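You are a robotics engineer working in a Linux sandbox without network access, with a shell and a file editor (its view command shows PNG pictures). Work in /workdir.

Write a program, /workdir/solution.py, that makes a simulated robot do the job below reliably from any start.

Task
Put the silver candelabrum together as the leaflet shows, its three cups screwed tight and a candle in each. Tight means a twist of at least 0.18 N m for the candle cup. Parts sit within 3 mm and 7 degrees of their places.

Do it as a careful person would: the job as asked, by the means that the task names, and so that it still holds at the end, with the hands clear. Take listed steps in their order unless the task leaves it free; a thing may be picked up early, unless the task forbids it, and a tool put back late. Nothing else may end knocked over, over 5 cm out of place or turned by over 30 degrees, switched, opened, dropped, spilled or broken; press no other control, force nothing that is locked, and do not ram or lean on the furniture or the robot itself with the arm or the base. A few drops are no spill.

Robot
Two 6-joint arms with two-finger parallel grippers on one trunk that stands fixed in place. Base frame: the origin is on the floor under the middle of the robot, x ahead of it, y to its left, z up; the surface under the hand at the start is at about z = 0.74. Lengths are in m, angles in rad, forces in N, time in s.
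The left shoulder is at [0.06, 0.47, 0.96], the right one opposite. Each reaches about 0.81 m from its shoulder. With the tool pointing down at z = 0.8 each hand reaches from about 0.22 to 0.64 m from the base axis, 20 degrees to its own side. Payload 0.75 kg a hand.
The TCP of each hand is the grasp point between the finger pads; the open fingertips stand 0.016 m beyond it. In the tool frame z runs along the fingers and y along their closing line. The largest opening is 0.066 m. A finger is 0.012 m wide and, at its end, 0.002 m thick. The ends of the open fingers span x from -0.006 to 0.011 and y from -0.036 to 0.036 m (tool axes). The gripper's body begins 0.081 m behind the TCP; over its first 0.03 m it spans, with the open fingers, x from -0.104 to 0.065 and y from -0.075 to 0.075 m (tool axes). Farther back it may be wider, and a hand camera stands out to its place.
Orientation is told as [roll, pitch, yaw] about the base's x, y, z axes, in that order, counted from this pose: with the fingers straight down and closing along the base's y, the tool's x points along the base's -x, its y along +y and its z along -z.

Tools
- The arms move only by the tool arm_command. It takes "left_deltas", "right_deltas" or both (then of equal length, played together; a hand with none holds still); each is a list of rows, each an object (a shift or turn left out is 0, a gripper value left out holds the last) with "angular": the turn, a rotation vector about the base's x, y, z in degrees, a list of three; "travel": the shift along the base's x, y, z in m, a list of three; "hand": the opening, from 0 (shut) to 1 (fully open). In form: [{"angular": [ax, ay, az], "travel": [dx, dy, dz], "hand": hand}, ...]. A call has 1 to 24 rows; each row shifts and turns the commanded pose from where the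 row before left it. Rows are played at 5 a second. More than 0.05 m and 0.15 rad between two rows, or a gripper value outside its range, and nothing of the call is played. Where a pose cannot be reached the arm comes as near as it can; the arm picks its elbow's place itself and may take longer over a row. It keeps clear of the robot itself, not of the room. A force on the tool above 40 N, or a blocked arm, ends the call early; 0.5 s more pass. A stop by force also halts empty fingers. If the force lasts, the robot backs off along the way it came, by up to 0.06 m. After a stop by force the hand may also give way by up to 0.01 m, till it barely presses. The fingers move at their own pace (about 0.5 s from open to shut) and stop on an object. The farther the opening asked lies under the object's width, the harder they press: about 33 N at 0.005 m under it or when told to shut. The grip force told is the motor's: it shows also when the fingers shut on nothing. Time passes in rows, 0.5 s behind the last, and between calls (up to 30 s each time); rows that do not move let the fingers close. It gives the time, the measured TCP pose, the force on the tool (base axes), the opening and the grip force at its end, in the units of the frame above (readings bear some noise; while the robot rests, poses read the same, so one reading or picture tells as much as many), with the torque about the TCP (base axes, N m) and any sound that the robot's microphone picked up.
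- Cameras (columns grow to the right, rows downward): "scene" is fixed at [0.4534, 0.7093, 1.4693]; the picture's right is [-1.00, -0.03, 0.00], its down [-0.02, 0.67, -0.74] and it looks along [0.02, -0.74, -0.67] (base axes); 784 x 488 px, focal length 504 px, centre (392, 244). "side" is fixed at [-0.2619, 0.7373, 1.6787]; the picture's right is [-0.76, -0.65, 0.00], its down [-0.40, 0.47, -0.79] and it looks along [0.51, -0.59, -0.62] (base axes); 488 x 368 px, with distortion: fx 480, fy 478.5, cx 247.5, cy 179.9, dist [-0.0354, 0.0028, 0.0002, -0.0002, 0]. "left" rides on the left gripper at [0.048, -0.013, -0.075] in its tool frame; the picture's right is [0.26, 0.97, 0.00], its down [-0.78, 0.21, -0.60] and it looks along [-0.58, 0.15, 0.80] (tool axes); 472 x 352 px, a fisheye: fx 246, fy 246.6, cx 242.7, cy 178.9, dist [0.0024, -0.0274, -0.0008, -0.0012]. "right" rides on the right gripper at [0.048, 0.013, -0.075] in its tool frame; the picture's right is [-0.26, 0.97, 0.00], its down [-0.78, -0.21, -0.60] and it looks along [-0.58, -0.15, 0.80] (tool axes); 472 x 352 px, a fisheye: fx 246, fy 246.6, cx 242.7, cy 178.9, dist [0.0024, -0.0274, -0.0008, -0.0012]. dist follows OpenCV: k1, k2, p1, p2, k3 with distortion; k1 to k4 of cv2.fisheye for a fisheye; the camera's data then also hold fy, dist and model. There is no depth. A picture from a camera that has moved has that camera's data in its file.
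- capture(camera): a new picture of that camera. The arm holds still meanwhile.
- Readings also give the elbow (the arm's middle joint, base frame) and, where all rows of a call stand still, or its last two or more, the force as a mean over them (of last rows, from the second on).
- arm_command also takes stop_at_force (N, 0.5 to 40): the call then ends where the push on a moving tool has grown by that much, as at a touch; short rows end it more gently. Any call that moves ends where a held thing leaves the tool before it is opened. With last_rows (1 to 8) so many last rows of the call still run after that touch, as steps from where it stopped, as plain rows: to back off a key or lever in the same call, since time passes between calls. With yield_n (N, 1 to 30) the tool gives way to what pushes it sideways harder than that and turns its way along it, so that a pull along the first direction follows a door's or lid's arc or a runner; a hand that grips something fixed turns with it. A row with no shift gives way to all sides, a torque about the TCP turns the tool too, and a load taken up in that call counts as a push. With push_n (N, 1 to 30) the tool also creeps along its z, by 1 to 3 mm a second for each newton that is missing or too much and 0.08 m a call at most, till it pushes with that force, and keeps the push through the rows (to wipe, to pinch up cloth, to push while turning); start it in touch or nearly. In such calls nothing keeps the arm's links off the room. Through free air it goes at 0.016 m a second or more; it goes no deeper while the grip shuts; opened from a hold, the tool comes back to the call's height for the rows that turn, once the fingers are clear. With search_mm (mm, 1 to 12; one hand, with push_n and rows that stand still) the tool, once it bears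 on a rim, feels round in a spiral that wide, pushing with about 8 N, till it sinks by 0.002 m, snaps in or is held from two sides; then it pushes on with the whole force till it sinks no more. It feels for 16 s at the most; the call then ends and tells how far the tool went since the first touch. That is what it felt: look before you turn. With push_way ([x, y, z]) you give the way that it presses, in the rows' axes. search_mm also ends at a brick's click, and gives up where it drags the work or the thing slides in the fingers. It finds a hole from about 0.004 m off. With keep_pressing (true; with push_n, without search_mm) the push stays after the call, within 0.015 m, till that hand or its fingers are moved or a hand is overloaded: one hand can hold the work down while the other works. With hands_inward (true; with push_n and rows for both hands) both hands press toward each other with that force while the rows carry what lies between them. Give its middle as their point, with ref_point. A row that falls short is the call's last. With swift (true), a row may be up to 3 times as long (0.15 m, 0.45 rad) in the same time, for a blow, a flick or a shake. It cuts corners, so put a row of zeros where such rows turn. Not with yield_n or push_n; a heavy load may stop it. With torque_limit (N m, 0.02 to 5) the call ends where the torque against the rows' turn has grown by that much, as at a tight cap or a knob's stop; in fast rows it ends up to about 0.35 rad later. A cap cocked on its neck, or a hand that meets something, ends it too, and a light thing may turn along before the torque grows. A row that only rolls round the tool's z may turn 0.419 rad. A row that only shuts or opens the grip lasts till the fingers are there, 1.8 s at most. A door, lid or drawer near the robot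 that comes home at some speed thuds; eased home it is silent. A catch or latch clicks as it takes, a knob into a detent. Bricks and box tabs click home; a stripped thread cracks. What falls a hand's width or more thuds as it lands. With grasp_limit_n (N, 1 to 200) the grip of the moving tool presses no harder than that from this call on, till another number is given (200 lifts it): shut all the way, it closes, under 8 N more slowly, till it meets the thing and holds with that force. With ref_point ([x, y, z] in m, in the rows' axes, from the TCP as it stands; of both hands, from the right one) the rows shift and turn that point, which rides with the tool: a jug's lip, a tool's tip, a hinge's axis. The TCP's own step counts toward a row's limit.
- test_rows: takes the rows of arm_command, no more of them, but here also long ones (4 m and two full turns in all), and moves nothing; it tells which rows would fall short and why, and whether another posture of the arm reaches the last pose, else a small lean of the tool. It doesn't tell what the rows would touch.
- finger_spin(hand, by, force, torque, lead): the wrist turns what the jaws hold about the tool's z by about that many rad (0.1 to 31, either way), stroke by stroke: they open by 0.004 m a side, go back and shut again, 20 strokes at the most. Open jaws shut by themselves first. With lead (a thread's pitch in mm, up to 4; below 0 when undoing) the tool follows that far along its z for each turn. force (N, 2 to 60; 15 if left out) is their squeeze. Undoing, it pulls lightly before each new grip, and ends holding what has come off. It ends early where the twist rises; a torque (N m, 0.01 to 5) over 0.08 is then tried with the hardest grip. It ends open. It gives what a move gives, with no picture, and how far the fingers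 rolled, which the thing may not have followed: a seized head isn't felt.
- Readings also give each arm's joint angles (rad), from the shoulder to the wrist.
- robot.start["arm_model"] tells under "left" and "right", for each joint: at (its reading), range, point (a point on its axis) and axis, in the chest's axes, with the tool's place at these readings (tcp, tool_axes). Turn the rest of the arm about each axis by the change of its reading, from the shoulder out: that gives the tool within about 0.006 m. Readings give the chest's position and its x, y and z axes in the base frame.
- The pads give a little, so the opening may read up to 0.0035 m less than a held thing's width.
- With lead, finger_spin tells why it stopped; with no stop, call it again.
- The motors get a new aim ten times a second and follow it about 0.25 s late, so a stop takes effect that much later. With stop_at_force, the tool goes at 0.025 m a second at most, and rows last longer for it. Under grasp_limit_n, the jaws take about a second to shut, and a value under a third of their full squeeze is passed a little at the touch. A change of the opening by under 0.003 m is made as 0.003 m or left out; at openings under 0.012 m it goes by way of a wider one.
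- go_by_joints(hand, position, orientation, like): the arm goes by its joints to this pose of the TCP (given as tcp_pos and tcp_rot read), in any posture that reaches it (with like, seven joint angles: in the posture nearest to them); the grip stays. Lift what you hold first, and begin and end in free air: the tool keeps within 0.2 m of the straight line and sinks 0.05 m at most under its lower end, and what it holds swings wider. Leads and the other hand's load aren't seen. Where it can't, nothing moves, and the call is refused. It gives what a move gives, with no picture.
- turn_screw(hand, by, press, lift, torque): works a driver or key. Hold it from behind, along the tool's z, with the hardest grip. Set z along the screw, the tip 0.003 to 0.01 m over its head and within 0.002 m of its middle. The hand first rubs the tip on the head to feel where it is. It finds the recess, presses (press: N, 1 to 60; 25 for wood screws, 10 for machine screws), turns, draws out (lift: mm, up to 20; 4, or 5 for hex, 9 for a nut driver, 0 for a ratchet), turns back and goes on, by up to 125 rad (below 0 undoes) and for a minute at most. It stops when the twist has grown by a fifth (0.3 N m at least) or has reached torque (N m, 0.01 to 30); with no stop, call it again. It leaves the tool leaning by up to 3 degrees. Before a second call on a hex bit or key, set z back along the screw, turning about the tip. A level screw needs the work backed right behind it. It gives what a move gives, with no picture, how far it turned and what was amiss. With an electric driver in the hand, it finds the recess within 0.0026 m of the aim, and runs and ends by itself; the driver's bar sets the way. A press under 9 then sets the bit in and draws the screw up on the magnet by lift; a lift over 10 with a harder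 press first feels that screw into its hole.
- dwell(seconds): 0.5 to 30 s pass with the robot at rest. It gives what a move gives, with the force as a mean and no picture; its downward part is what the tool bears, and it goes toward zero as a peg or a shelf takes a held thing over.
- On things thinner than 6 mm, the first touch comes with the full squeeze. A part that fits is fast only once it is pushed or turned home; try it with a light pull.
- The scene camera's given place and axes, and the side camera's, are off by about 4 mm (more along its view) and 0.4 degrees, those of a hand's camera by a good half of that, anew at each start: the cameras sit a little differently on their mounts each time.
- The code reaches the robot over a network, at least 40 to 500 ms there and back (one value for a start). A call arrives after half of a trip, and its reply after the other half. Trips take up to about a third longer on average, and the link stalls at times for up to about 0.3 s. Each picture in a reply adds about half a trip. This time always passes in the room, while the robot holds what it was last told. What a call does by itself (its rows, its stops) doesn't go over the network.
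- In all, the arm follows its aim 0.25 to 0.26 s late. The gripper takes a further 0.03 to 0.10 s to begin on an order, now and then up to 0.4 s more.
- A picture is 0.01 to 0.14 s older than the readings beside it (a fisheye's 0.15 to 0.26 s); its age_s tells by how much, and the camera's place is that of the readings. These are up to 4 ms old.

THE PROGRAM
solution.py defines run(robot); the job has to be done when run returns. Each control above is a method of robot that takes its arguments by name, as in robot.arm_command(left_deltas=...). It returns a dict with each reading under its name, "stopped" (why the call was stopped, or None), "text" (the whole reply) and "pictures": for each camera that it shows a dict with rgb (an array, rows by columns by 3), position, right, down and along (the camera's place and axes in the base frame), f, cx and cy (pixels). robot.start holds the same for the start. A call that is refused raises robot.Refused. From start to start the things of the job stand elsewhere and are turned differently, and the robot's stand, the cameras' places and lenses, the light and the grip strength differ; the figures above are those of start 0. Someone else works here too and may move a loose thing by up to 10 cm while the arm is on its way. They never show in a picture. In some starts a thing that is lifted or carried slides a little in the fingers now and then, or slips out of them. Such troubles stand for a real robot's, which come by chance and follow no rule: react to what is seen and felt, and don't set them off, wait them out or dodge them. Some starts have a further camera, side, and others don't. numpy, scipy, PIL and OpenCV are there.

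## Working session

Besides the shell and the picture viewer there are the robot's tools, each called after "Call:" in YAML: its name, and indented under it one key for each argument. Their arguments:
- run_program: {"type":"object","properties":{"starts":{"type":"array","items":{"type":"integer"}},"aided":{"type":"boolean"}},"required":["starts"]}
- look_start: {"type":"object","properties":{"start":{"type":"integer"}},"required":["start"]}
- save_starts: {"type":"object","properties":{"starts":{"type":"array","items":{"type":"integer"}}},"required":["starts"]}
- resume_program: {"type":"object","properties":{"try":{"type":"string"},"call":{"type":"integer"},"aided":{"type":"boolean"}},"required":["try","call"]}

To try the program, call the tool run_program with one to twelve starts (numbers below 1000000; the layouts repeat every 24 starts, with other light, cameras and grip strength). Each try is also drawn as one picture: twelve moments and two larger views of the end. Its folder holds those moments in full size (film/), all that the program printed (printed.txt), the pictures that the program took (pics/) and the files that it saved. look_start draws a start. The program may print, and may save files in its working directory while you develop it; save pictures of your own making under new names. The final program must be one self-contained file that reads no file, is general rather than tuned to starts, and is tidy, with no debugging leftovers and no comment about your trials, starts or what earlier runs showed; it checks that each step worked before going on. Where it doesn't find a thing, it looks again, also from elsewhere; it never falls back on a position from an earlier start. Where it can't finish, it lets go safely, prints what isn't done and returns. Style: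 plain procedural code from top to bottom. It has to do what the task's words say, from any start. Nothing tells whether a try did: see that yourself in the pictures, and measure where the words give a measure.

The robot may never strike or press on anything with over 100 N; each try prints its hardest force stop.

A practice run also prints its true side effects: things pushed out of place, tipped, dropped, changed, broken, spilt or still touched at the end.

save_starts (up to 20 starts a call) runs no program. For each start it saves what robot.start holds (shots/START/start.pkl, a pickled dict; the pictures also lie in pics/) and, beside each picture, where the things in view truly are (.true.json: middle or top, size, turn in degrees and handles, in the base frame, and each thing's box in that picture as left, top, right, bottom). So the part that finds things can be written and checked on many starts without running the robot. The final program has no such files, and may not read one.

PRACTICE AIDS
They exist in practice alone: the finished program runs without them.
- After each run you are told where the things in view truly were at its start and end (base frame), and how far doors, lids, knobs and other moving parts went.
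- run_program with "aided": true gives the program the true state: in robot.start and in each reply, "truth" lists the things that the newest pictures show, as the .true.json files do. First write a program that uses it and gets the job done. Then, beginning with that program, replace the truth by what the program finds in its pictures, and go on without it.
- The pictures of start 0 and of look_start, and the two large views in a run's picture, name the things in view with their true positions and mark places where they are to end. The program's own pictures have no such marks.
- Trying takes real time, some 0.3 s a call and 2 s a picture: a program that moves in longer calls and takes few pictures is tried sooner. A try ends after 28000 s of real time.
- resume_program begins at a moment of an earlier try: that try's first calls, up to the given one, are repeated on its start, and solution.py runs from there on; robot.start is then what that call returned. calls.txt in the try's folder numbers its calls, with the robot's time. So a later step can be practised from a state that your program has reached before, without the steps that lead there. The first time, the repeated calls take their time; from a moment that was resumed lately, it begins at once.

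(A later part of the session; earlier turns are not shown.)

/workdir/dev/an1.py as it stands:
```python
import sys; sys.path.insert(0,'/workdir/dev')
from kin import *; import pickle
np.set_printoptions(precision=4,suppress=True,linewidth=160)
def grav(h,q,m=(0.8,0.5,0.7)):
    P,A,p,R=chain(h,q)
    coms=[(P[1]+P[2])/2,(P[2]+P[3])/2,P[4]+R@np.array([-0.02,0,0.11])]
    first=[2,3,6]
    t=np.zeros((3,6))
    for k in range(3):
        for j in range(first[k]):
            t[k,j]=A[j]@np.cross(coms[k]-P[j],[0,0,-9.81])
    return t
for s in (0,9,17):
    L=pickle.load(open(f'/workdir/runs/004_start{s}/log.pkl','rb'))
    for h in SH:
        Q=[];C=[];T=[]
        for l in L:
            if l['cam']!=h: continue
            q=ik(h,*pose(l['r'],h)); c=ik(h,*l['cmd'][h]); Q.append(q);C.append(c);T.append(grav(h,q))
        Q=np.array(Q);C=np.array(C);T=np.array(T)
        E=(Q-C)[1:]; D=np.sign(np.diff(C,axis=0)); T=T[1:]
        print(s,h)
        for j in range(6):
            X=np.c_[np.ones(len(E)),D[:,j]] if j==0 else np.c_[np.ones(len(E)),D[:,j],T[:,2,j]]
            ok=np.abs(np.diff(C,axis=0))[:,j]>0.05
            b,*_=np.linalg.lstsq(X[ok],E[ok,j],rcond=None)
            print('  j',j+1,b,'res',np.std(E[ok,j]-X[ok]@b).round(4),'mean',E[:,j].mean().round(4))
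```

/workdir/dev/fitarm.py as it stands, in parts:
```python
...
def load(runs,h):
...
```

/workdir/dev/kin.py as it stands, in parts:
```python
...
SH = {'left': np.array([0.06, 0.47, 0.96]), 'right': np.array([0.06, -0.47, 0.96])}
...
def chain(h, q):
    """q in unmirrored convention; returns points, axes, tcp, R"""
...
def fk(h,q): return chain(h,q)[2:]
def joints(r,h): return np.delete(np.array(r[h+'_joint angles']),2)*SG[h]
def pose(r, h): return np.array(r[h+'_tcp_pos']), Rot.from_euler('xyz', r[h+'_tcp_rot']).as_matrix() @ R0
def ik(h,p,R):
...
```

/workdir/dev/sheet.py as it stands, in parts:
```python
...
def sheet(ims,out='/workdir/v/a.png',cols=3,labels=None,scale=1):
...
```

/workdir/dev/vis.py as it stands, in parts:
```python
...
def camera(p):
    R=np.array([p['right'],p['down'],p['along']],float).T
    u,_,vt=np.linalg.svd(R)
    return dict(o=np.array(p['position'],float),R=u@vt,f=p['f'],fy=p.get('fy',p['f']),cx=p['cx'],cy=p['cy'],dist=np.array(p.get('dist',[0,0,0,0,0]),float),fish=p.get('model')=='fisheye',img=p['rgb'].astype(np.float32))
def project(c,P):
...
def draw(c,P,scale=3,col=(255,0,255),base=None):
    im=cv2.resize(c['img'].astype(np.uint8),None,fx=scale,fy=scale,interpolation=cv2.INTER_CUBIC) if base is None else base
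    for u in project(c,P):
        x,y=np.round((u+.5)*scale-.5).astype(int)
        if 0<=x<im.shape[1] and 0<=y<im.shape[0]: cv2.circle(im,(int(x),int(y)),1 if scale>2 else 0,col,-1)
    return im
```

```bash
cd /workdir; cat > dev/an4.py <<'EOF'
import sys; sys.path.insert(0,'/workdir/dev')
from kin import *; import pickle
from scipy.optimize import least_squares
np.set_printoptions(precision=4,suppress=True,linewidth=200)
exec(open('/workdir/dev/an1.py').read().split('for s in')[0])
for s in (9,17):
    LL=pickle.load(open(f'/workdir/runs/006_start{s}/log.pkl','rb'))
    L=[l for l in LL if l['cam'] is None]
    Q=lambda l: ik(l['h'],*pose(l['r'],l['h']))
    for h in SH:
        A=[l for l in L if l['h']==h]
        C0=np.array([l['q'] for l in A]); M=np.array([Q(l) for l in A]); T=np.array([grav(h,q) for q in M])
        TAU=[]
        for l,q in zip(A,M):
            P,Ax,p,R=chain(h,q); F=np.array(l['r'][h+'_contact_force']); Tq=np.array(l['r'][h+'_ft_torque'])
            TAU.append([Ax[j]@(np.cross(p-P[j],F)+Tq) for j in range(6)])
        TAU=np.array(TAU)
        def res(x,show=False):
            C=np.array([ik(h,fk(h,q)[0]+x[:3],fk(h,q)[1]@Rot.from_rotvec(x[3:]).as_matrix()) for q in C0])
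            E=(M-C); out=[]
            for j in range(6):
                X=TAU[:,j:j+1] if j in(0,3,5) else np.c_[TAU[:,j],T[:,2,j]]
                b,*_=np.linalg.lstsq(X,E[:,j],rcond=None); r=E[:,j]-X@b; out.append(r)
                if show: print('   ',j+1,b,'res',r.std().round(4), 'tau 10/90%',np.percentile(TAU[:,j],[10,90]).round(2))
            return np.concatenate(out)
        x=least_squares(res,np.zeros(6),x_scale=0.001,diff_step=None).x
        print(s,h,x); res(x,True)
EOF
python3 dev/an4.py
```

```text
9 left [-0.0016  0.0011  0.0094  0.0205 -0.0115 -0.0008]
    1 [0.0122] res 0.0036 tau 10/90% [-0.29  0.27]
    2 [-0.0166  0.006 ] res 0.0105 tau 10/90% [-0.34  1.31]
    3 [0.0028 0.0012] res 0.0066 tau 10/90% [-3.19  3.82]
    4 [0.0149] res 0.0023 tau 10/90% [-0.19  0.13]
    5 [-0.0004  0.011 ] res 0.0063 tau 10/90% [-2.04  2.55]
    6 [0.0511] res 0.0051 tau 10/90% [-0.05  0.04]
9 right [ 0.002   0.001   0.0058 -0.0145 -0.0137  0.0005]
    1 [0.0014] res 0.0017 tau 10/90% [-0.38  0.36]
    2 [0.0027 0.0011] res 0.0112 tau 10/90% [-0.88  1.01]
    3 [0.0026 0.0033] res 0.0043 tau 10/90% [-1.97  3.34]
    4 [0.003] res 0.0023 tau 10/90% [-0.14  0.15]
    5 [0.0002 0.018 ] res 0.0039 tau 10/90% [-1.37  1.92]
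    6 [0.0265] res 0.0037 tau 10/90% [-0.04  0.04]
17 left [-0.0012 -0.0008  0.0125  0.0246 -0.0129  0.0008]
    1 [0.0051] res 0.0039 tau 10/90% [-0.35  0.43]
    2 [-0.0237  0.0076] res 0.0132 tau 10/90% [-0.11  1.24]
    3 [0.0022 0.0007] res 0.0057 tau 10/90% [-3.01  3.58]
    4 [0.0123] res 0.0038 tau 10/90% [-0.22  0.23]
    5 [-0.0004  0.0093] res 0.005 tau 10/90% [-1.99  2.41]
    6 [0.0552] res 0.0058 tau 10/90% [-0.03  0.07]
17 right [ 0.0007  0.0001  0.0052 -0.0041 -0.0195  0.0013]
    1 [0.0025] res 0.0021 tau 10/90% [-0.37  0.34]
    2 [0.0041 0.002 ] res 0.0105 tau 10/90% [-0.96  1.04]
    3 [0.0019 0.0023] res 0.004 tau 10/90% [-2.04  2.9 ]
    4 [0.0015] res 0.0021 tau 10/90% [-0.18  0.15]
    5 [0.0002 0.0117] res 0.0041 tau 10/90% [-1.36  1.72]
    6 [0.0395] res 0.0037 tau 10/90% [-0.04  0.03]
```

```bash
cd /workdir; sed -i 's/np.cross(p-P\[j\],F)/np.cross(P[4]-P[j],F)/' dev/an4.py; python3 dev/an4.py | tail -14
```

```text
17 left [-0.0013 -0.0003  0.013   0.0246 -0.0136 -0.0004]
    1 [0.0061] res 0.0038 tau 10/90% [-0.42  0.48]
    2 [0.0108 0.0046] res 0.0035 tau 10/90% [-1.42  2.21]
    3 [0.0064 0.0005] res 0.0059 tau 10/90% [-1.07  1.18]
    4 [0.034] res 0.0037 tau 10/90% [-0.07  0.09]
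    5 [0.0148 0.0034] res 0.0041 tau 10/90% [-0.24  0.24]
    6 [0.0559] res 0.0057 tau 10/90% [-0.03  0.07]
17 right [-0.0002 -0.0002  0.0063 -0.0043 -0.0197  0.0009]
    1 [0.0027] res 0.0022 tau 10/90% [-0.37  0.33]
    2 [0.0104 0.0035] res 0.0035 tau 10/90% [-1.18  1.84]
    3 [0.0045 0.0018] res 0.0041 tau 10/90% [-0.9   1.09]
    4 [0.0009] res 0.0021 tau 10/90% [-0.07  0.06]
    5 [0.0076 0.0047] res 0.0039 tau 10/90% [-0.2   0.21]
    6 [0.0398] res 0.0037 tau 10/90% [-0.04  0.03]
```

```bash
cd /workdir; python3 - <<'EOF'
import sys; sys.path.insert(0,'dev')
from kin import *; from vis import *; import pickle,glob,json
np.set_printoptions(precision=5,suppress=True,linewidth=200)
for h in SH:
    X=[];I=set();Z=[];AM=[]
    for s in range(24):
        st=pickle.load(open(f'shots/{s}/start.pkl','rb')); c=camera(st['pictures'][h]); p,R=pose(st,h)
        X.append(np.r_[R.T@(c['o']-p),Rot.from_matrix(R.T@c['R']).as_rotvec()]); I.add((c['f'],c['fy'],c['cx'],c['cy'],tuple(c['dist']),c['img'].shape))
        am=st['arm_model'][h]; P=np.array(am['point']); AM.append(np.r_[P[1],np.linalg.norm(P[3]-P[1]),np.linalg.norm(P[5]-P[3]),np.linalg.norm(am['tcp']-P[5]),st['chest position']])
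    print(h,np.mean(X,0),np.std(X,0),I); print(np.mean(AM,0),np.std(AM,0))
    X=[]
    for run in ('006_start9','006_start17','007_start9'):
      for l in pickle.load(open(f'runs/{run}/log.pkl','rb')):
        if l['cam']==h:
            c=camera(l['pic']); p,R=pose(l['r'],h); X.append(np.r_[R.T@(c['o']-p),Rot.from_matrix(R.T@c['R']).as_rotvec()])
    print(h,np.mean(X,0),np.std(X,0),len(X))
print(set(t['foot_top_z'][0] for f in glob.glob('shots/*/pics/000_scene.true.json') for t in json.load(open(f))['things']))
print(sorted(set((t['name'],tuple(t['size'])) for f in glob.glob('shots/*/pics/000_scene.true.json') for t in json.load(open(f))['things'])))
print([(s,t['centre'][2],t['tilt'],t['foot_top_z']) for s in range(24) for t in json.load(open(f'shots/{s}/pics/000_scene.true.json'))['things'] if 'branch' in t['name'] and (t['tilt']!=90 or t['centre'][2]!=.753)])
print([(s,t['name'],t['tilt'],t['foot_top_z']) for s in range(24) for t in json.load(open(f'shots/{s}/pics/000_scene.true.json'))['things'] if 'branch' not in t['name'] and (t['tilt']!=0)])
EOF
```

```text
left [ 0.04761 -0.01262 -0.07513 -0.54399 -0.41841  1.26426] [0.00046 0.0005  0.00018 0.0013  0.00099 0.00077] {(246.0, 246.6, 242.7, 178.9, (np.float64(0.0024), np.float64(-0.0274), np.float64(-0.0008), np.float64(-0.0012)), (352, 472, 3))}
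[ 0.06     0.47     0.       0.30585  0.3      0.19974 -0.00003  0.00003  0.95995] [0.      0.      0.      0.00003 0.00004 0.00004 0.0001  0.00008 0.0001 ]
left [ 0.04773 -0.01253 -0.07511 -0.5439  -0.41875  1.26501] [0.00047 0.00046 0.00024 0.00173 0.00173 0.00081] 88
right [ 0.04764  0.01269 -0.07434 -0.4481  -0.58208  1.75955] [0.00032 0.00034 0.00018 0.0013  0.00138 0.00105] {(246.0, 246.6, 242.7, 178.9, (np.float64(0.0024), np.float64(-0.0274), np.float64(-0.0008), np.float64(-0.0012)), (352, 472, 3))}
[ 0.06    -0.47     0.       0.30586  0.30001  0.19975 -0.00003  0.00003  0.95995] [0.      0.      0.      0.00003 0.00005 0.00005 0.0001  0.00008 0.0001 ]
right [ 0.04773  0.01274 -0.07444 -0.44838 -0.58247  1.76004] [0.00041 0.00033 0.00021 0.00216 0.00161 0.00088] 71
{0.74, 0.733}
[('candelabrum foot', (0.124, 0.124, 0.164)), ('candle cup', (0.034, 0.034, 0.036)), ('drip pan', (0.053, 0.053, 0.01)), ('fluted stem', (0.04, 0.038, 0.048)), ('gilt knop', (0.033, 0.032, 0.018)), ('gilt nozzle', (0.04, 0.04, 0.022)), ('plain riser', (0.025, 0.025, 0.026)), ('red candle', (0.02, 0.02, 0.078)), ('reel collar', (0.037, 0.035, 0.016)), ('silver branch', (0.224, 0.025, 0.051))]
[(2, 0.754, 80, [0.733, 0.775]), (6, 0.762, 35, [0.733, 0.79])]
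[]
```

```bash
cd /workdir; cat > dev/fitarm3.py <<'EOF'
import sys,pickle; sys.path.insert(0,'/workdir/dev')
from fitarm import *
MOUNT={'left':(np.array([0.0477,-0.01255,-0.0751]),Rot.from_rotvec([-0.5439,-0.4187,1.2648]).as_matrix()),'right':(np.array([0.0477,0.01273,-0.0744]),Rot.from_rotvec([-0.4483,-0.5824,1.7599]).as_matrix())}
def qcam(h,c):
    R=c['R']@MOUNT[h][1].T; return ik(h,c['o']-R@MOUNT[h][0],R)
def truecam(h,q,x):
    p,R=fk(h,q+x[:6]); B=Rot.from_rotvec([x[6],x[7],0]).as_matrix(); p=SH[h]+x[8:11]+B@(p-SH[h]); R=B@R
    return p+R@(MOUNT[h][0]+x[14:17]),R@Rot.from_rotvec(x[11:14]).as_matrix()@MOUNT[h][1]
PRI=np.r_[.015,.015,.015,.04,.04,.04,.007,.007,.005,.005,.005,[.005]*3,[.0025]*3]
def cal(O,h,src):
    Q=[qcam(h,o['c']) if src=='cam' else o['q'] if src=='tcp' else joints(o['r'],h) if src=='joint' else (qcam(h,o['c'])+o['q']+joints(o['r'],h))/3 for o in O]
    def f(x):
        out=[]
        for o,q in zip(O,Q):
            c=dict(o['c']); c['o'],c['R']=truecam(h,q,x); out.append(((project(c,o['P'])-o['tgt'])*o['n']).sum(1))
        return np.r_[np.concatenate(out),x/PRI*.7]
    r=least_squares(f,np.zeros(17),x_scale=1e-3,loss='soft_l1',f_scale=.7)
    return r.x,np.sqrt(np.mean(np.minimum(r.fun[:-17]**2,2.25)))
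if __name__=='__main__':
  out={}
  for s,runs in ((0,['004_start0']),(9,['004_start9','006_start9']),(17,['004_start17','006_start17'])):
    for h in SH:
        O=load(runs,h)
        if s: O=[o for o in O if o['r']['t']>0][-25:]
        print(s,h,[(src,round(cal(O,h,src)[1],3).item()) for src in ('cam','tcp','joint','avg')])
        out[s,h]=cal(load(runs,h),h,'cam')[0]; print((out[s,h]*1000).round(1))
  pickle.dump(out,open('/workdir/dev/cal.pkl','wb'))
EOF
python3 dev/fitarm3.py
```

```text
0 left [('cam', 0.446), ('tcp', 0.435), ('joint', 0.488), ('avg', 0.435)]
[ -5.5  -6.1   1.1  19.5 -24.3 -28.4   2.8   9.8  -4.3  -0.6   2.1  -4.3  -3.8  -0.6  -0.5   1.8  -2.1]
0 right [('cam', 0.407), ('tcp', 0.414), ('joint', 0.472), ('avg', 0.408)]
[ -8.8   0.6   5.9  30.4  -8.3 -24.5   1.2  -7.3  -1.   -1.2  -1.4   0.2  -1.3  -0.4   2.5   0.7  -0. ]
9 left [('cam', 0.45), ('tcp', 0.472), ('joint', 0.522), ('avg', 0.457)]
[-11.3  -5.8  -4.5  39.2  20.3   1.2   2.5   3.4   1.4  -3.4  -2.2   2.8  -2.9  -0.4   2.7   2.3  -2.1]
9 right [('cam', 0.421), ('tcp', 0.425), ('joint', 0.48), ('avg', 0.419)]
[  3.6   6.3   3.6 -14.6 -48.9  36.   -0.6  -6.9  -8.9  -0.2   2.1  -2.9  -5.7   0.2   0.7   1.4   0.7]
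17 left [('cam', 0.379), ('tcp', 0.392), ('joint', 0.48), ('avg', 0.389)]
[  4.6  -0.1   0.4 -12.1 -16.8   2.6   1.1  -3.   -3.8   1.4  -0.8  -0.   -2.3  -0.3  -0.1   2.1  -0.9]
17 right [('cam', 0.383), ('tcp', 0.396), ('joint', 0.463), ('avg', 0.386)]
[  4.5  11.2  -3.8 -12.4 -15.4 -60.9   1.  -10.6  -4.6   0.3  -0.5  -3.9  -1.3  -0.7  -1.9   0.6  -0.8]
```

```bash
cd /workdir; python3 - <<'EOF'
import sys; sys.path.insert(0,'dev')
from fitarm3 import *; from sheet import sheet
L=pickle.load(open('runs/006_start17/log.pkl','rb')); CAL=pickle.load(open('dev/cal.pkl','rb'))
ims=[]
for h in SH:
    A=[l for l in L if l['cam']==h]; im=np.mean([l['pic']['rgb'] for l in A],0); im=255*(im/255)**.6
    c=camera(A[0]['pic']); c['img']=im.astype(np.float32); x=CAL[17,h]
    c['o']=MOUNT[h][0]+x[14:17]; c['R']=Rot.from_rotvec(x[11:14]).as_matrix()@MOUNT[h][1]
    P=[[x,y,z] for y in (-.033,.033) for x in np.arange(-.02,.031,.01) for z in np.arange(-.044,.0161,.01)]
    b=draw(c,np.array(P),3); b=draw(c,np.array([[0,y,z] for y in (-.033,0,.033) for z in (0,.016)]),3,(0,255,255),b)
    ims.append(b[200:900,150:1350])
sheet(ims,cols=1)
EOF
```

```text
(no output)
```

View /workdir/v/a.png

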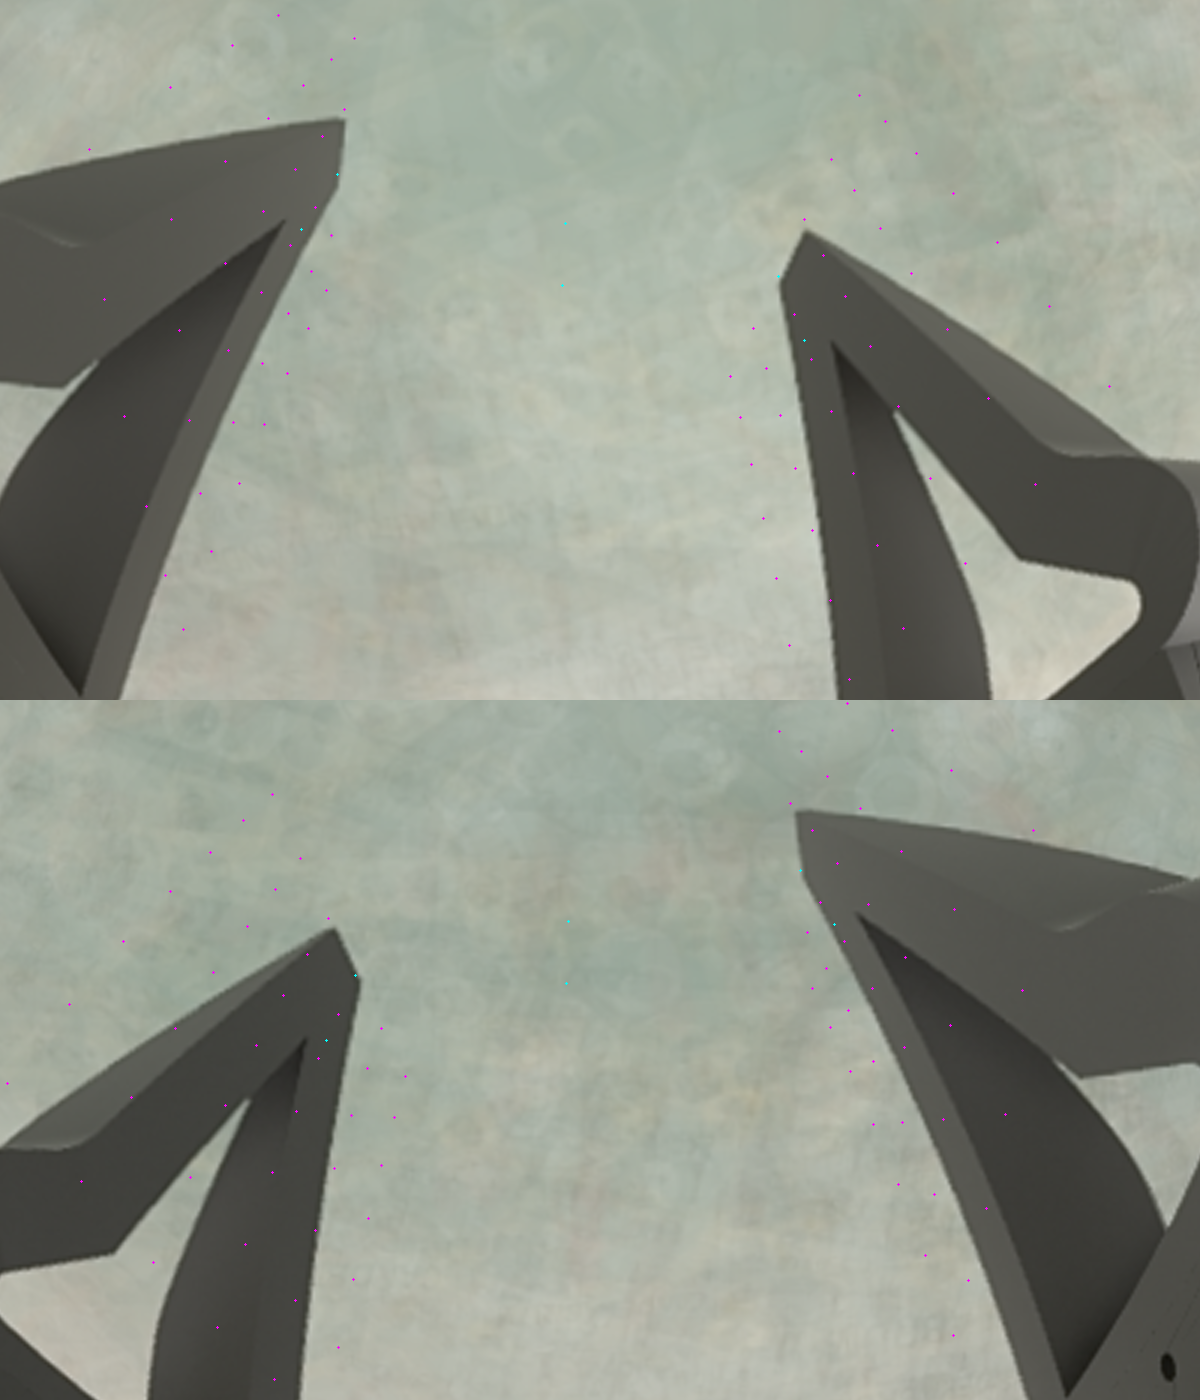

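```bash
cd /workdir; mkdir -p dev/src; cat > dev/src/a_head.py <<'EOF'
"""Put the silver candelabrum together with two soft arms, three cameras and no depth."""
import cv2
import numpy as np
from scipy import ndimage
from scipy.optimize import least_squares
from scipy.spatial.transform import Rotation

ARMS = ("left", "right")
TABLE = 0.74
UP = np.array([0.0, 0.0, 1.0])
state = {}


def unit(v):
    return v / (np.linalg.norm(v, axis=-1, keepdims=True) + 1e-12)


def turn(vector):
    return Rotation.from_rotvec(vector).as_matrix()


def turn_between(before, after):
    return Rotation.from_matrix(after @ before.T).as_rotvec()


def rot_y(a):
    c, s = np.cos(a), np.sin(a)
    return np.array([[c, 0, s], [0, 1, 0], [-s, 0, c]])


def rot_z(a):
    c, s = np.cos(a), np.sin(a)
    return np.array([[c, -s, 0], [s, c, 0], [0, 0, 1]])


def spot(xy, z):
    return np.array([xy[0], xy[1], z])


def gap(a, b):
    return float(np.hypot(a[0] - b[0], a[1] - b[1]))


def other(arm):
    return "left" if arm == "right" else "right"

EOF
cat > dev/src/b_kin.py <<'EOF'

# ---------------------------------------------------------------- arm geometry

SHOULDER = {"left": np.array([0.06, 0.47, 0.96]), "right": np.array([0.06, -0.47, 0.96])}
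UPPER_ARM = np.array([0.06, 0.0, 0.3])
FOREARM = 0.3
HAND = 0.1997
DOWN = np.diag([-1.0, 1.0, -1.0])
JOINT_LOW = np.array([-2.9, -1.6, 0.42, -2.95, 0.3, -2.95])
JOINT_HIGH = np.array([2.9, 1.17, 2.7, 2.95, 2.14, 2.95])
MOUNT = {"left": (np.array([0.0477, -0.01255, -0.0751]), turn([-0.5439, -0.4187, 1.2648])),
         "right": (np.array([0.0477, 0.01273, -0.0744]), turn([-0.4483, -0.5824, 1.7599]))}


def attitude(azimuth, lean=0.0, roll=0.0):
    """Fingers down, leaning toward an azimuth, then rolled about their own axis."""
    return rot_z(azimuth) @ rot_y(-lean) @ DOWN @ rot_z(roll)


def bearing(arm, p):
    return float(np.arctan2(p[1] - SHOULDER[arm][1], p[0] - SHOULDER[arm][0]))


def links(arm, q):
    """Elbow, wrist and the tool's axes at these joint angles."""
    upper = rot_z(q[0]) @ rot_y(q[1])
    fore = upper @ rot_y(q[2])
    elbow = SHOULDER[arm] + upper @ UPPER_ARM
    return elbow, elbow + FOREARM * fore[:, 2], fore @ rot_z(q[3]) @ rot_y(q[4]) @ rot_z(q[5])


def forward(arm, q):
    _, wrist, axes = links(arm, q)
    return wrist + HAND * axes[:, 2], axes


def inverse(arm, p, axes):
    """Joint angles for a pose, elbow up; None if the wrist can't get there."""
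    w = p - HAND * axes[:, 2] - SHOULDER[arm]
    upper, crank = np.linalg.norm(UPPER_ARM), np.arctan2(UPPER_ARM[0], UPPER_ARM[2])
    cosine = (w @ w - upper ** 2 - FOREARM ** 2) / (2 * upper * FOREARM)
    if cosine > 1:
        return None
    bend = np.arccos(cosine)
    yaw = np.arctan2(w[1], w[0])
    pitch = np.arctan2(np.hypot(w[0], w[1]), w[2]) - np.arctan2(FOREARM * np.sin(bend), upper + FOREARM * cosine)
    m = (rot_z(yaw) @ rot_y(pitch + bend)).T @ axes
    return np.array([yaw, pitch - crank, bend + crank, np.arctan2(m[1, 2], m[0, 2]),
                     np.arccos(np.clip(m[2, 2], -1, 1)), np.arctan2(m[2, 1], -m[2, 0])])


def true_pose(arm, q, error=None):
    """Where the tool really is. error: joint zeros (6), tilt (2) and shift (3) of the arm, camera mount (6)."""
    e = state["error"][arm] if error is None else error
    p, axes = forward(arm, q + e[:6])
    tilt = turn([e[6], e[7], 0.0])
    return SHOULDER[arm] + e[8:11] + tilt @ (p - SHOULDER[arm]), tilt @ axes


def true_camera(arm, q, error=None):
    e = state["error"][arm] if error is None else error
    p, axes = true_pose(arm, q, e)
    return p + axes @ (MOUNT[arm][0] + e[14:17]), axes @ turn(e[11:14]) @ MOUNT[arm][1]


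def joints_for(arm, p, axes, slack=0.0):
    """Joint readings at which the tool is really at this pose; None near a limit or a singular posture."""
    e = state["error"][arm]
    tilt = turn([e[6], e[7], 0.0])
    q = inverse(arm, SHOULDER[arm] + tilt.T @ (p - SHOULDER[arm] - e[8:11]), tilt.T @ axes)
    if q is None:
        return None
    q = q - e[:6]
    return q if (q > JOINT_LOW - slack).all() and (q < JOINT_HIGH + slack).all() else None

EOF
cat > dev/src/c_move.py <<'EOF'

# ---------------------------------------------------------------- moving

STICTION = np.array([0.0028, 0.016, 0.007, 0.0022, 0.004, 0.0033])
OPEN = 0.066


def read_pose(arm):
    reply = state["reply"]
    return np.array(reply[arm + "_tcp_pos"]), Rotation.from_euler("xyz", reply[arm + "_tcp_rot"]).as_matrix() @ DOWN


def read_joints(arm):
    q = inverse(arm, *read_pose(arm))
    if q is None:
        sign = np.array([-1, 1, 1, -1, 1, -1]) if arm == "left" else 1
        q = np.delete(state["reply"][arm + "_joint angles"], 2) * sign
    return q


def tool(arm):
    return true_pose(arm, read_joints(arm))


def opening(arm):
    return state["reply"][arm + "_grip_width"]


def droop(arm, q):
    """How far each joint comes to rest beyond its aim under the arm's weight."""
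    elbow, wrist, axes = links(arm, q)
    out = np.array([np.cos(q[0]), np.sin(q[0]), 0.0])
    mass = wrist + 0.11 * axes[:, 2]
    load = 9.81 * np.array([0, (mass - SHOULDER[arm]) @ out, (mass - elbow) @ out, 0, 0, 0])
    return load * np.array([0, 0.0046, 0.0012, 0, 0, 0]) + state["bias"][arm]


def rows_along(arm, aims):
    poses = [state["aim"][arm]] + [forward(arm, q) for q in aims]
    return [{"travel": (b[0] - a[0]).tolist(), "angular": np.degrees(turn_between(a[1], b[1])).tolist()}
            for a, b in zip(poses, poses[1:])]


def command(arm, rows, **options):
    """Play rows and keep track of the commanded pose. Returns whether they all ran."""
    for first in range(0, len(rows), 24):
        batch = rows[first:first + 24]
        reply = state["reply"] = state["robot"].arm_command(**{arm + "_deltas": batch}, **options)
        short = any("out of reach" in key for key in reply)
        note(arm, len(batch), options, reply["stopped"], [reply[k] for k in reply if "out of reach" in k]) if short or reply["stopped"] else None  # dev
        if reply["stopped"] or short:
            state["aim"][arm] = read_pose(arm)
            return False
        p, axes = state["aim"][arm]
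        for row in batch:
            p = p + np.array(row.get("travel", (0, 0, 0)))
            axes = turn(np.radians(row.get("angular", (0, 0, 0)))) @ axes
        state["aim"][arm] = p, axes
    return True


def follow(arm, path, width=None, rest=0, learn=True, **options):
    """Go through these joint readings, aiming ahead of each joint by its stiction."""
    start = read_joints(arm)
    steps = np.diff([start] + list(path), axis=0)
    lead = np.zeros(6)
    aims = []
    for q, step in zip(path, steps):
        lead = np.where(np.abs(step) > 2e-4, np.sign(step), lead)
        aims.append(q - droop(arm, q) + STICTION * lead)
    rows = []
    for row in rows_along(arm, aims):
        parts = int(max(np.linalg.norm(row["travel"]) / 0.0495, np.linalg.norm(row["angular"]) / 8.5)) + 1
        rows += [{key: [v / parts for v in row[key]] for key in row} for _ in range(parts)]
    rows += [{} for _ in range(rest)]
    if width is not None:
        rows[0]["hand"] = min(width / OPEN, 1.0)
    done = command(arm, rows, **options)
    if done and learn:
        moved = np.abs(path[-1] - start) > 0.01
        state["bias"][arm] += 0.5 * moved * np.clip(read_joints(arm) - path[-1], -0.02, 0.02)
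    return done


def eased(count):
    """Fractions of a move that start and end gently."""
    speed = np.minimum(np.minimum(np.arange(count) + 0.6, count - np.arange(count) - 0.4), 2.0)
    return np.cumsum(speed) / speed.sum()


def joint_line(arm, start, goal, pace=0.036):
    count = 1
    while True:
        path = [start + (goal - start) * f for f in eased(count)]
        poses = [forward(arm, q) for q in [start] + path]
        excess = max(max(np.linalg.norm(b[0] - a[0]) / pace, np.linalg.norm(turn_between(a[1], b[1])) / (3.3 * pace))
                     for a, b in zip(poses, poses[1:]))
        if excess <= 1:
            return path
        count = max(count + 1, int(count * excess * 0.8))


def straight_line(arm, start, goal, pace=0.02):
    """Joint readings along a straight line between two true poses; None if the arm can't follow it."""
    shift, spin = goal[0] - start[0], turn_between(start[1], goal[1])
    count = int(max(np.linalg.norm(shift) / pace, np.linalg.norm(spin) / 0.08)) + 2
    path = [joints_for(arm, start[0] + f * shift, turn(f * spin) @ start[1], 0.04) for f in eased(count)]
    if any(q is None for q in path) or np.abs(np.diff(path, axis=0)).max() > 0.5:
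        return None
    return path


def glide(arm, p, axes, pace=0.02, **options):
    path = straight_line(arm, tool(arm), (p, axes), pace)
    return path is not None and follow(arm, path, **options)


def settle(arm, p, axes, tolerance=0.0006, tries=6):
    """Nudge the joints until the tool reads within tolerance of the pose."""
    goal = joints_for(arm, p, axes, 0.04)
    if goal is None:
        return False
    for _ in range(tries):
        here, here_axes = tool(arm)
        miss = (p - here) * [1, 1, 0.5]
        if np.linalg.norm(miss) < tolerance and np.linalg.norm(turn_between(here_axes, axes)) < 0.02:
            return True
        now = read_joints(arm)
        step = goal - now
        offset = inverse(arm, *state["aim"][arm]) + droop(arm, now) - now
        lead = np.where(offset * step > 0, np.maximum(np.abs(offset), 0.6 * STICTION), 0.8 * STICTION) * np.sign(step)
        wanted = np.abs(step) > [0.0004, 0.001, 0.001, 0.0012, 0.0012, 0.005]
        aim = np.where(wanted, goal + lead, now + offset) - droop(arm, now)
        if not command(arm, rows_along(arm, [aim])):
            return False
    return False


def set_fingers(arm, width, force=None):
    options = {} if force is None else {"grasp_limit_n": force}
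    command(arm, [{"hand": min(width / OPEN, 1.0)}, {}], **options)
    return opening(arm)


def take_over(arm):
    """Give the arm an absolute aim, since the commanded pose can't be read."""
    q = read_joints(arm)
    p, axes = forward(arm, q - droop(arm, q))
    angles = Rotation.from_matrix(axes @ DOWN).as_euler("xyz")
    state["reply"] = state["robot"].go_by_joints(hand=arm, position=p.tolist(), orientation=angles.tolist(),
                                                 like=state["reply"][arm + "_joint angles"])
    state["aim"][arm] = p, axes

EOF
cat > dev/src/dev_log.py <<'EOF'

import pickle, time, sys, traceback
np.set_printoptions(precision=4, suppress=True, linewidth=200)
LOG = []
def note(*a):
    if "out" not in state: state["out"] = open("out.txt", "w")
    print("%6.1f" % state["reply"].get("t", 0), *a, file=state["out"], flush=True)
def mm(v): return np.round(np.asarray(v) * 1000, 1)
def snap(cam, tag=""):
    x = state["robot"].capture(camera=cam)
    LOG.append(dict(cam=cam, tag=tag, pic=x["pictures"][cam], truth=x.get("truth"), r={k: v for k, v in state["reply"].items() if k not in ("pictures", "truth", "text")}))
    return x
def truth(name, cam="scene"):
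    return [t for t in snap(cam, "truth")["truth"] if name in t["name"]]
def extra():
    return [l for l in state["reply"]["text"].split("\n") if not l.startswith(("left_", "right_", "chest", "t:")) and "allow a turn" not in l]
def dump(): pickle.dump(LOG, open("log.pkl", "wb"))
def begin(robot, s):
    cal = pickle.load(open("/workdir/dev/cal.pkl", "rb"))
    state.update(robot=robot, reply=robot.start, error={h: cal[s, h] for h in ARMS}, bias={h: np.zeros(6) for h in ARMS}, aim={})
    for h in ARMS:
        a = read_pose(h)[0]; take_over(h); note("take_over", h, mm(read_pose(h)[0] - a), extra())
def swing(h, p, axes, **kw):
    q = joints_for(h, np.array(p), axes); assert q is not None, (h, p)
    return follow(h, joint_line(h, read_joints(h), q), **kw)
def home(h): swing(h, SHOULDER[h] + [0.25, 0, 0.06], DOWN)
def report(h, p, axes, tag=""):
    a, b = tool(h); note(tag, h, "miss", mm(a - p), np.degrees(turn_between(axes, b)).round(1), "F", state["reply"][h + "_contact_force"], "w", opening(h), state["reply"][h + "_finger_force"])
def run(robot):
    try: main(robot)
    except Exception: note(traceback.format_exc()); print("CRASH")
    dump()

EOF
cat > dev/e5.py <<'EOF'
PAD = np.array([0.003, 0, 0.008])
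def pick(h, xy, z, axes, width, force=25):
    p = spot(xy, z) - axes @ PAD
    swing(h, spot(p, 0.95), axes, width=width)
    glide(h, p + UP * 0.05, axes); report(h, p + UP * 0.05, axes, "above"); t = state["reply"]["t"]
    note("settled", settle(h, p + UP * 0.05, axes), state["reply"]["t"] - t); report(h, p + UP * 0.05, axes, "above")
    glide(h, p, axes, 0.008); report(h, p, axes, "at"); t = state["reply"]["t"]
    note("settled", settle(h, p, axes), state["reply"]["t"] - t); report(h, p, axes, "at"); snap(h, "at")
    set_fingers(h, 0, force); report(h, p, axes, "shut"); snap(h, "shut")
    return p
def main(robot):
    begin(robot, 9)
    for h in ARMS: home(h)
    h = "right"; F = np.array([.335, -.169]); A = attitude(bearing(h, F))
    p = pick(h, F, 0.89, A, 0.03, 200)
    for k in range(1, 6): glide(h, p + UP * 0.008 * k, A, 0.004, learn=False, rest=2); report(h, p + UP * 0.008 * k, A, "lift"); note(state["reply"].get("right_mean force"))
    note(truth("foot"))
    F2 = np.array([.37, -.105]); p2 = spot(F2, 0.89) - A @ PAD
    glide(h, p2 + UP * .04, A, 0.01, learn=False); report(h, p2 + UP * .04, A, "carried")
    glide(h, p2, A, 0.004, learn=False, rest=2); report(h, p2, A, "down"); settle(h, p2, A); report(h, p2, A, "down")
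    set_fingers(h, 0.04); glide(h, p2 + UP * .07, A); T = truth("foot"); note(T); F = np.array(T[0]["centre"][:2])
    swing(h, [0.33, -0.25, 0.93], attitude(np.radians(75), np.radians(45)))
    h = "left"
    for name, xy, gz, w, az, seat in [("collar", (.322, .359), .010, .055, 45, .767), ("stem", (.355, .291), .022, .06, -110, .783), ("knop", (.488, .149), .0105, .05, -37, .831)]:
        A = attitude(np.radians(az), np.radians(35))
        if name == "knop": A = attitude(np.radians(10), np.radians(35))
        p = pick(h, xy, TABLE + gz, A, w)
        glide(h, spot(p, 0.95), A); report(h, spot(p, 0.95), A, "lifted"); snap(h, "lifted")
        B = attitude(bearing(h, F), np.radians(35)); t = spot(F, 0.9035 + gz) - B @ PAD
        swing(h, t + UP * .04, B); glide(h, t + UP * .004, B, 0.008); settle(h, t + UP * .004, B); report(h, t + UP * .004, B, "over"); snap(h, "over"); snap("right", "over")
        command(h, [{}, {}], push_n=6, search_mm=4, push_way=[0, 0, -1]); note(extra(), state["reply"]["stopped"]); report(h, t, B, "searched"); snap(h, "searched"); snap("right", "searched")
        state["aim"][h] = read_pose(h)
        e = spot(F, seat + gz + 0.002) - B @ PAD
        glide(h, e, B, 0.008, learn=False); report(h, e, B, "lowered"); snap(h, "lowered")
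        set_fingers(h, w); glide(h, e - B[:, 2] * 0.04, B); glide(h, spot(e - B[:, 2] * 0.04, 0.95), B); take_over(h)
        note([t for t in snap("scene")["truth"] if name in t["name"] or "foot" in t["name"]])
    home(h)
EOF
cat > dev/ex.sh <<'EOF'
cd /workdir; cat dev/src/a_head.py dev/src/b_kin.py dev/src/c_move.py dev/src/dev_log.py "$@" > solution.py; python3 -m py_compile solution.py
EOF
bash dev/ex.sh dev/e5.py; python3 - <<'EOF'
import sys; sys.path.insert(0,'/workdir')
from solution import *
cal = pickle.load(open("/workdir/dev/cal.pkl", "rb")); state['error']={h:cal[9,h] for h in ARMS}
for xy,az in [((.322,.359),45),((.355,.291),-110),((.488,.149),10),((.37,-.105),-62)]:
    print([joints_for('left',spot(xy,z),attitude(np.radians(az),np.radians(35))) for z in (.755,.95)])
print(joints_for('right',np.array([0.33, -0.25, 0.93]), attitude(np.radians(75), np.radians(45))))
EOF
```

```text
[array([-0.7982,  0.4236,  2.4443,  1.1364,  0.6509, -2.6828]), array([-0.7988, -0.1933,  2.2945,  0.6366,  1.1416, -1.9107])]
[array([-0.1903,  0.5334,  2.1444, -0.9452,  0.7874,  2.4719]), array([-0.1893,  0.0516,  2.0144, -0.6803,  1.236 ,  1.9773])]
[array([-0.8103,  0.7658,  1.6067,  0.9032,  0.6181, -1.738 ]), array([-0.8106,  0.4176,  1.4795,  0.5782,  0.964 , -1.2775])]
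[array([-1.0629,  0.9702,  1.1689, -0.0471,  0.3778,  0.0137]), array([-1.0635,  0.6927,  1.009 , -0.0428,  0.8152,  0.0082])]
[ 0.3279 -0.103   2.3797  1.1443  0.7571 -1.8581]
```

```bash
cd /workdir && ls && ls dev dev/src runs && wc -l dev/src/*.py dev/e5.py && cat dev/ex.sh
```

```text
__pycache__
dev
pics
runs
shots
solution.py
start0
v
dev:
an1.py
an2.py
an3.py
an4.py
base_body.py
cal.pkl
e5.py
ex.sh
fitarm.py
fitarm2.py
fitarm3.py
kin.py
mk.sh
p2.py
p3.py
p4.py
pnp.py
pnp_004_start0.pkl
pnp_004_start17.pkl
pnp_004_start9.pkl
pnp_006_start17.pkl
pnp_006_start9.pkl
probe_body.py
sheet.py
src
vis.py

dev/src:
a_head.py
b_kin.py
c_move.py
dev_log.py

runs:
003_start0
004_start0
004_start17
004_start9
005_start9
006_start17
006_start9
007_start9
   46 dev/src/a_head.py
   75 dev/src/b_kin.py
  153 dev/src/c_move.py
   33 dev/src/dev_log.py
   37 dev/e5.py
  344 total
cd /workdir; cat dev/src/a_head.py dev/src/b_kin.py dev/src/c_move.py dev/src/dev_log.py "$@" > solution.py; python3 -m py_compile solution.py
```

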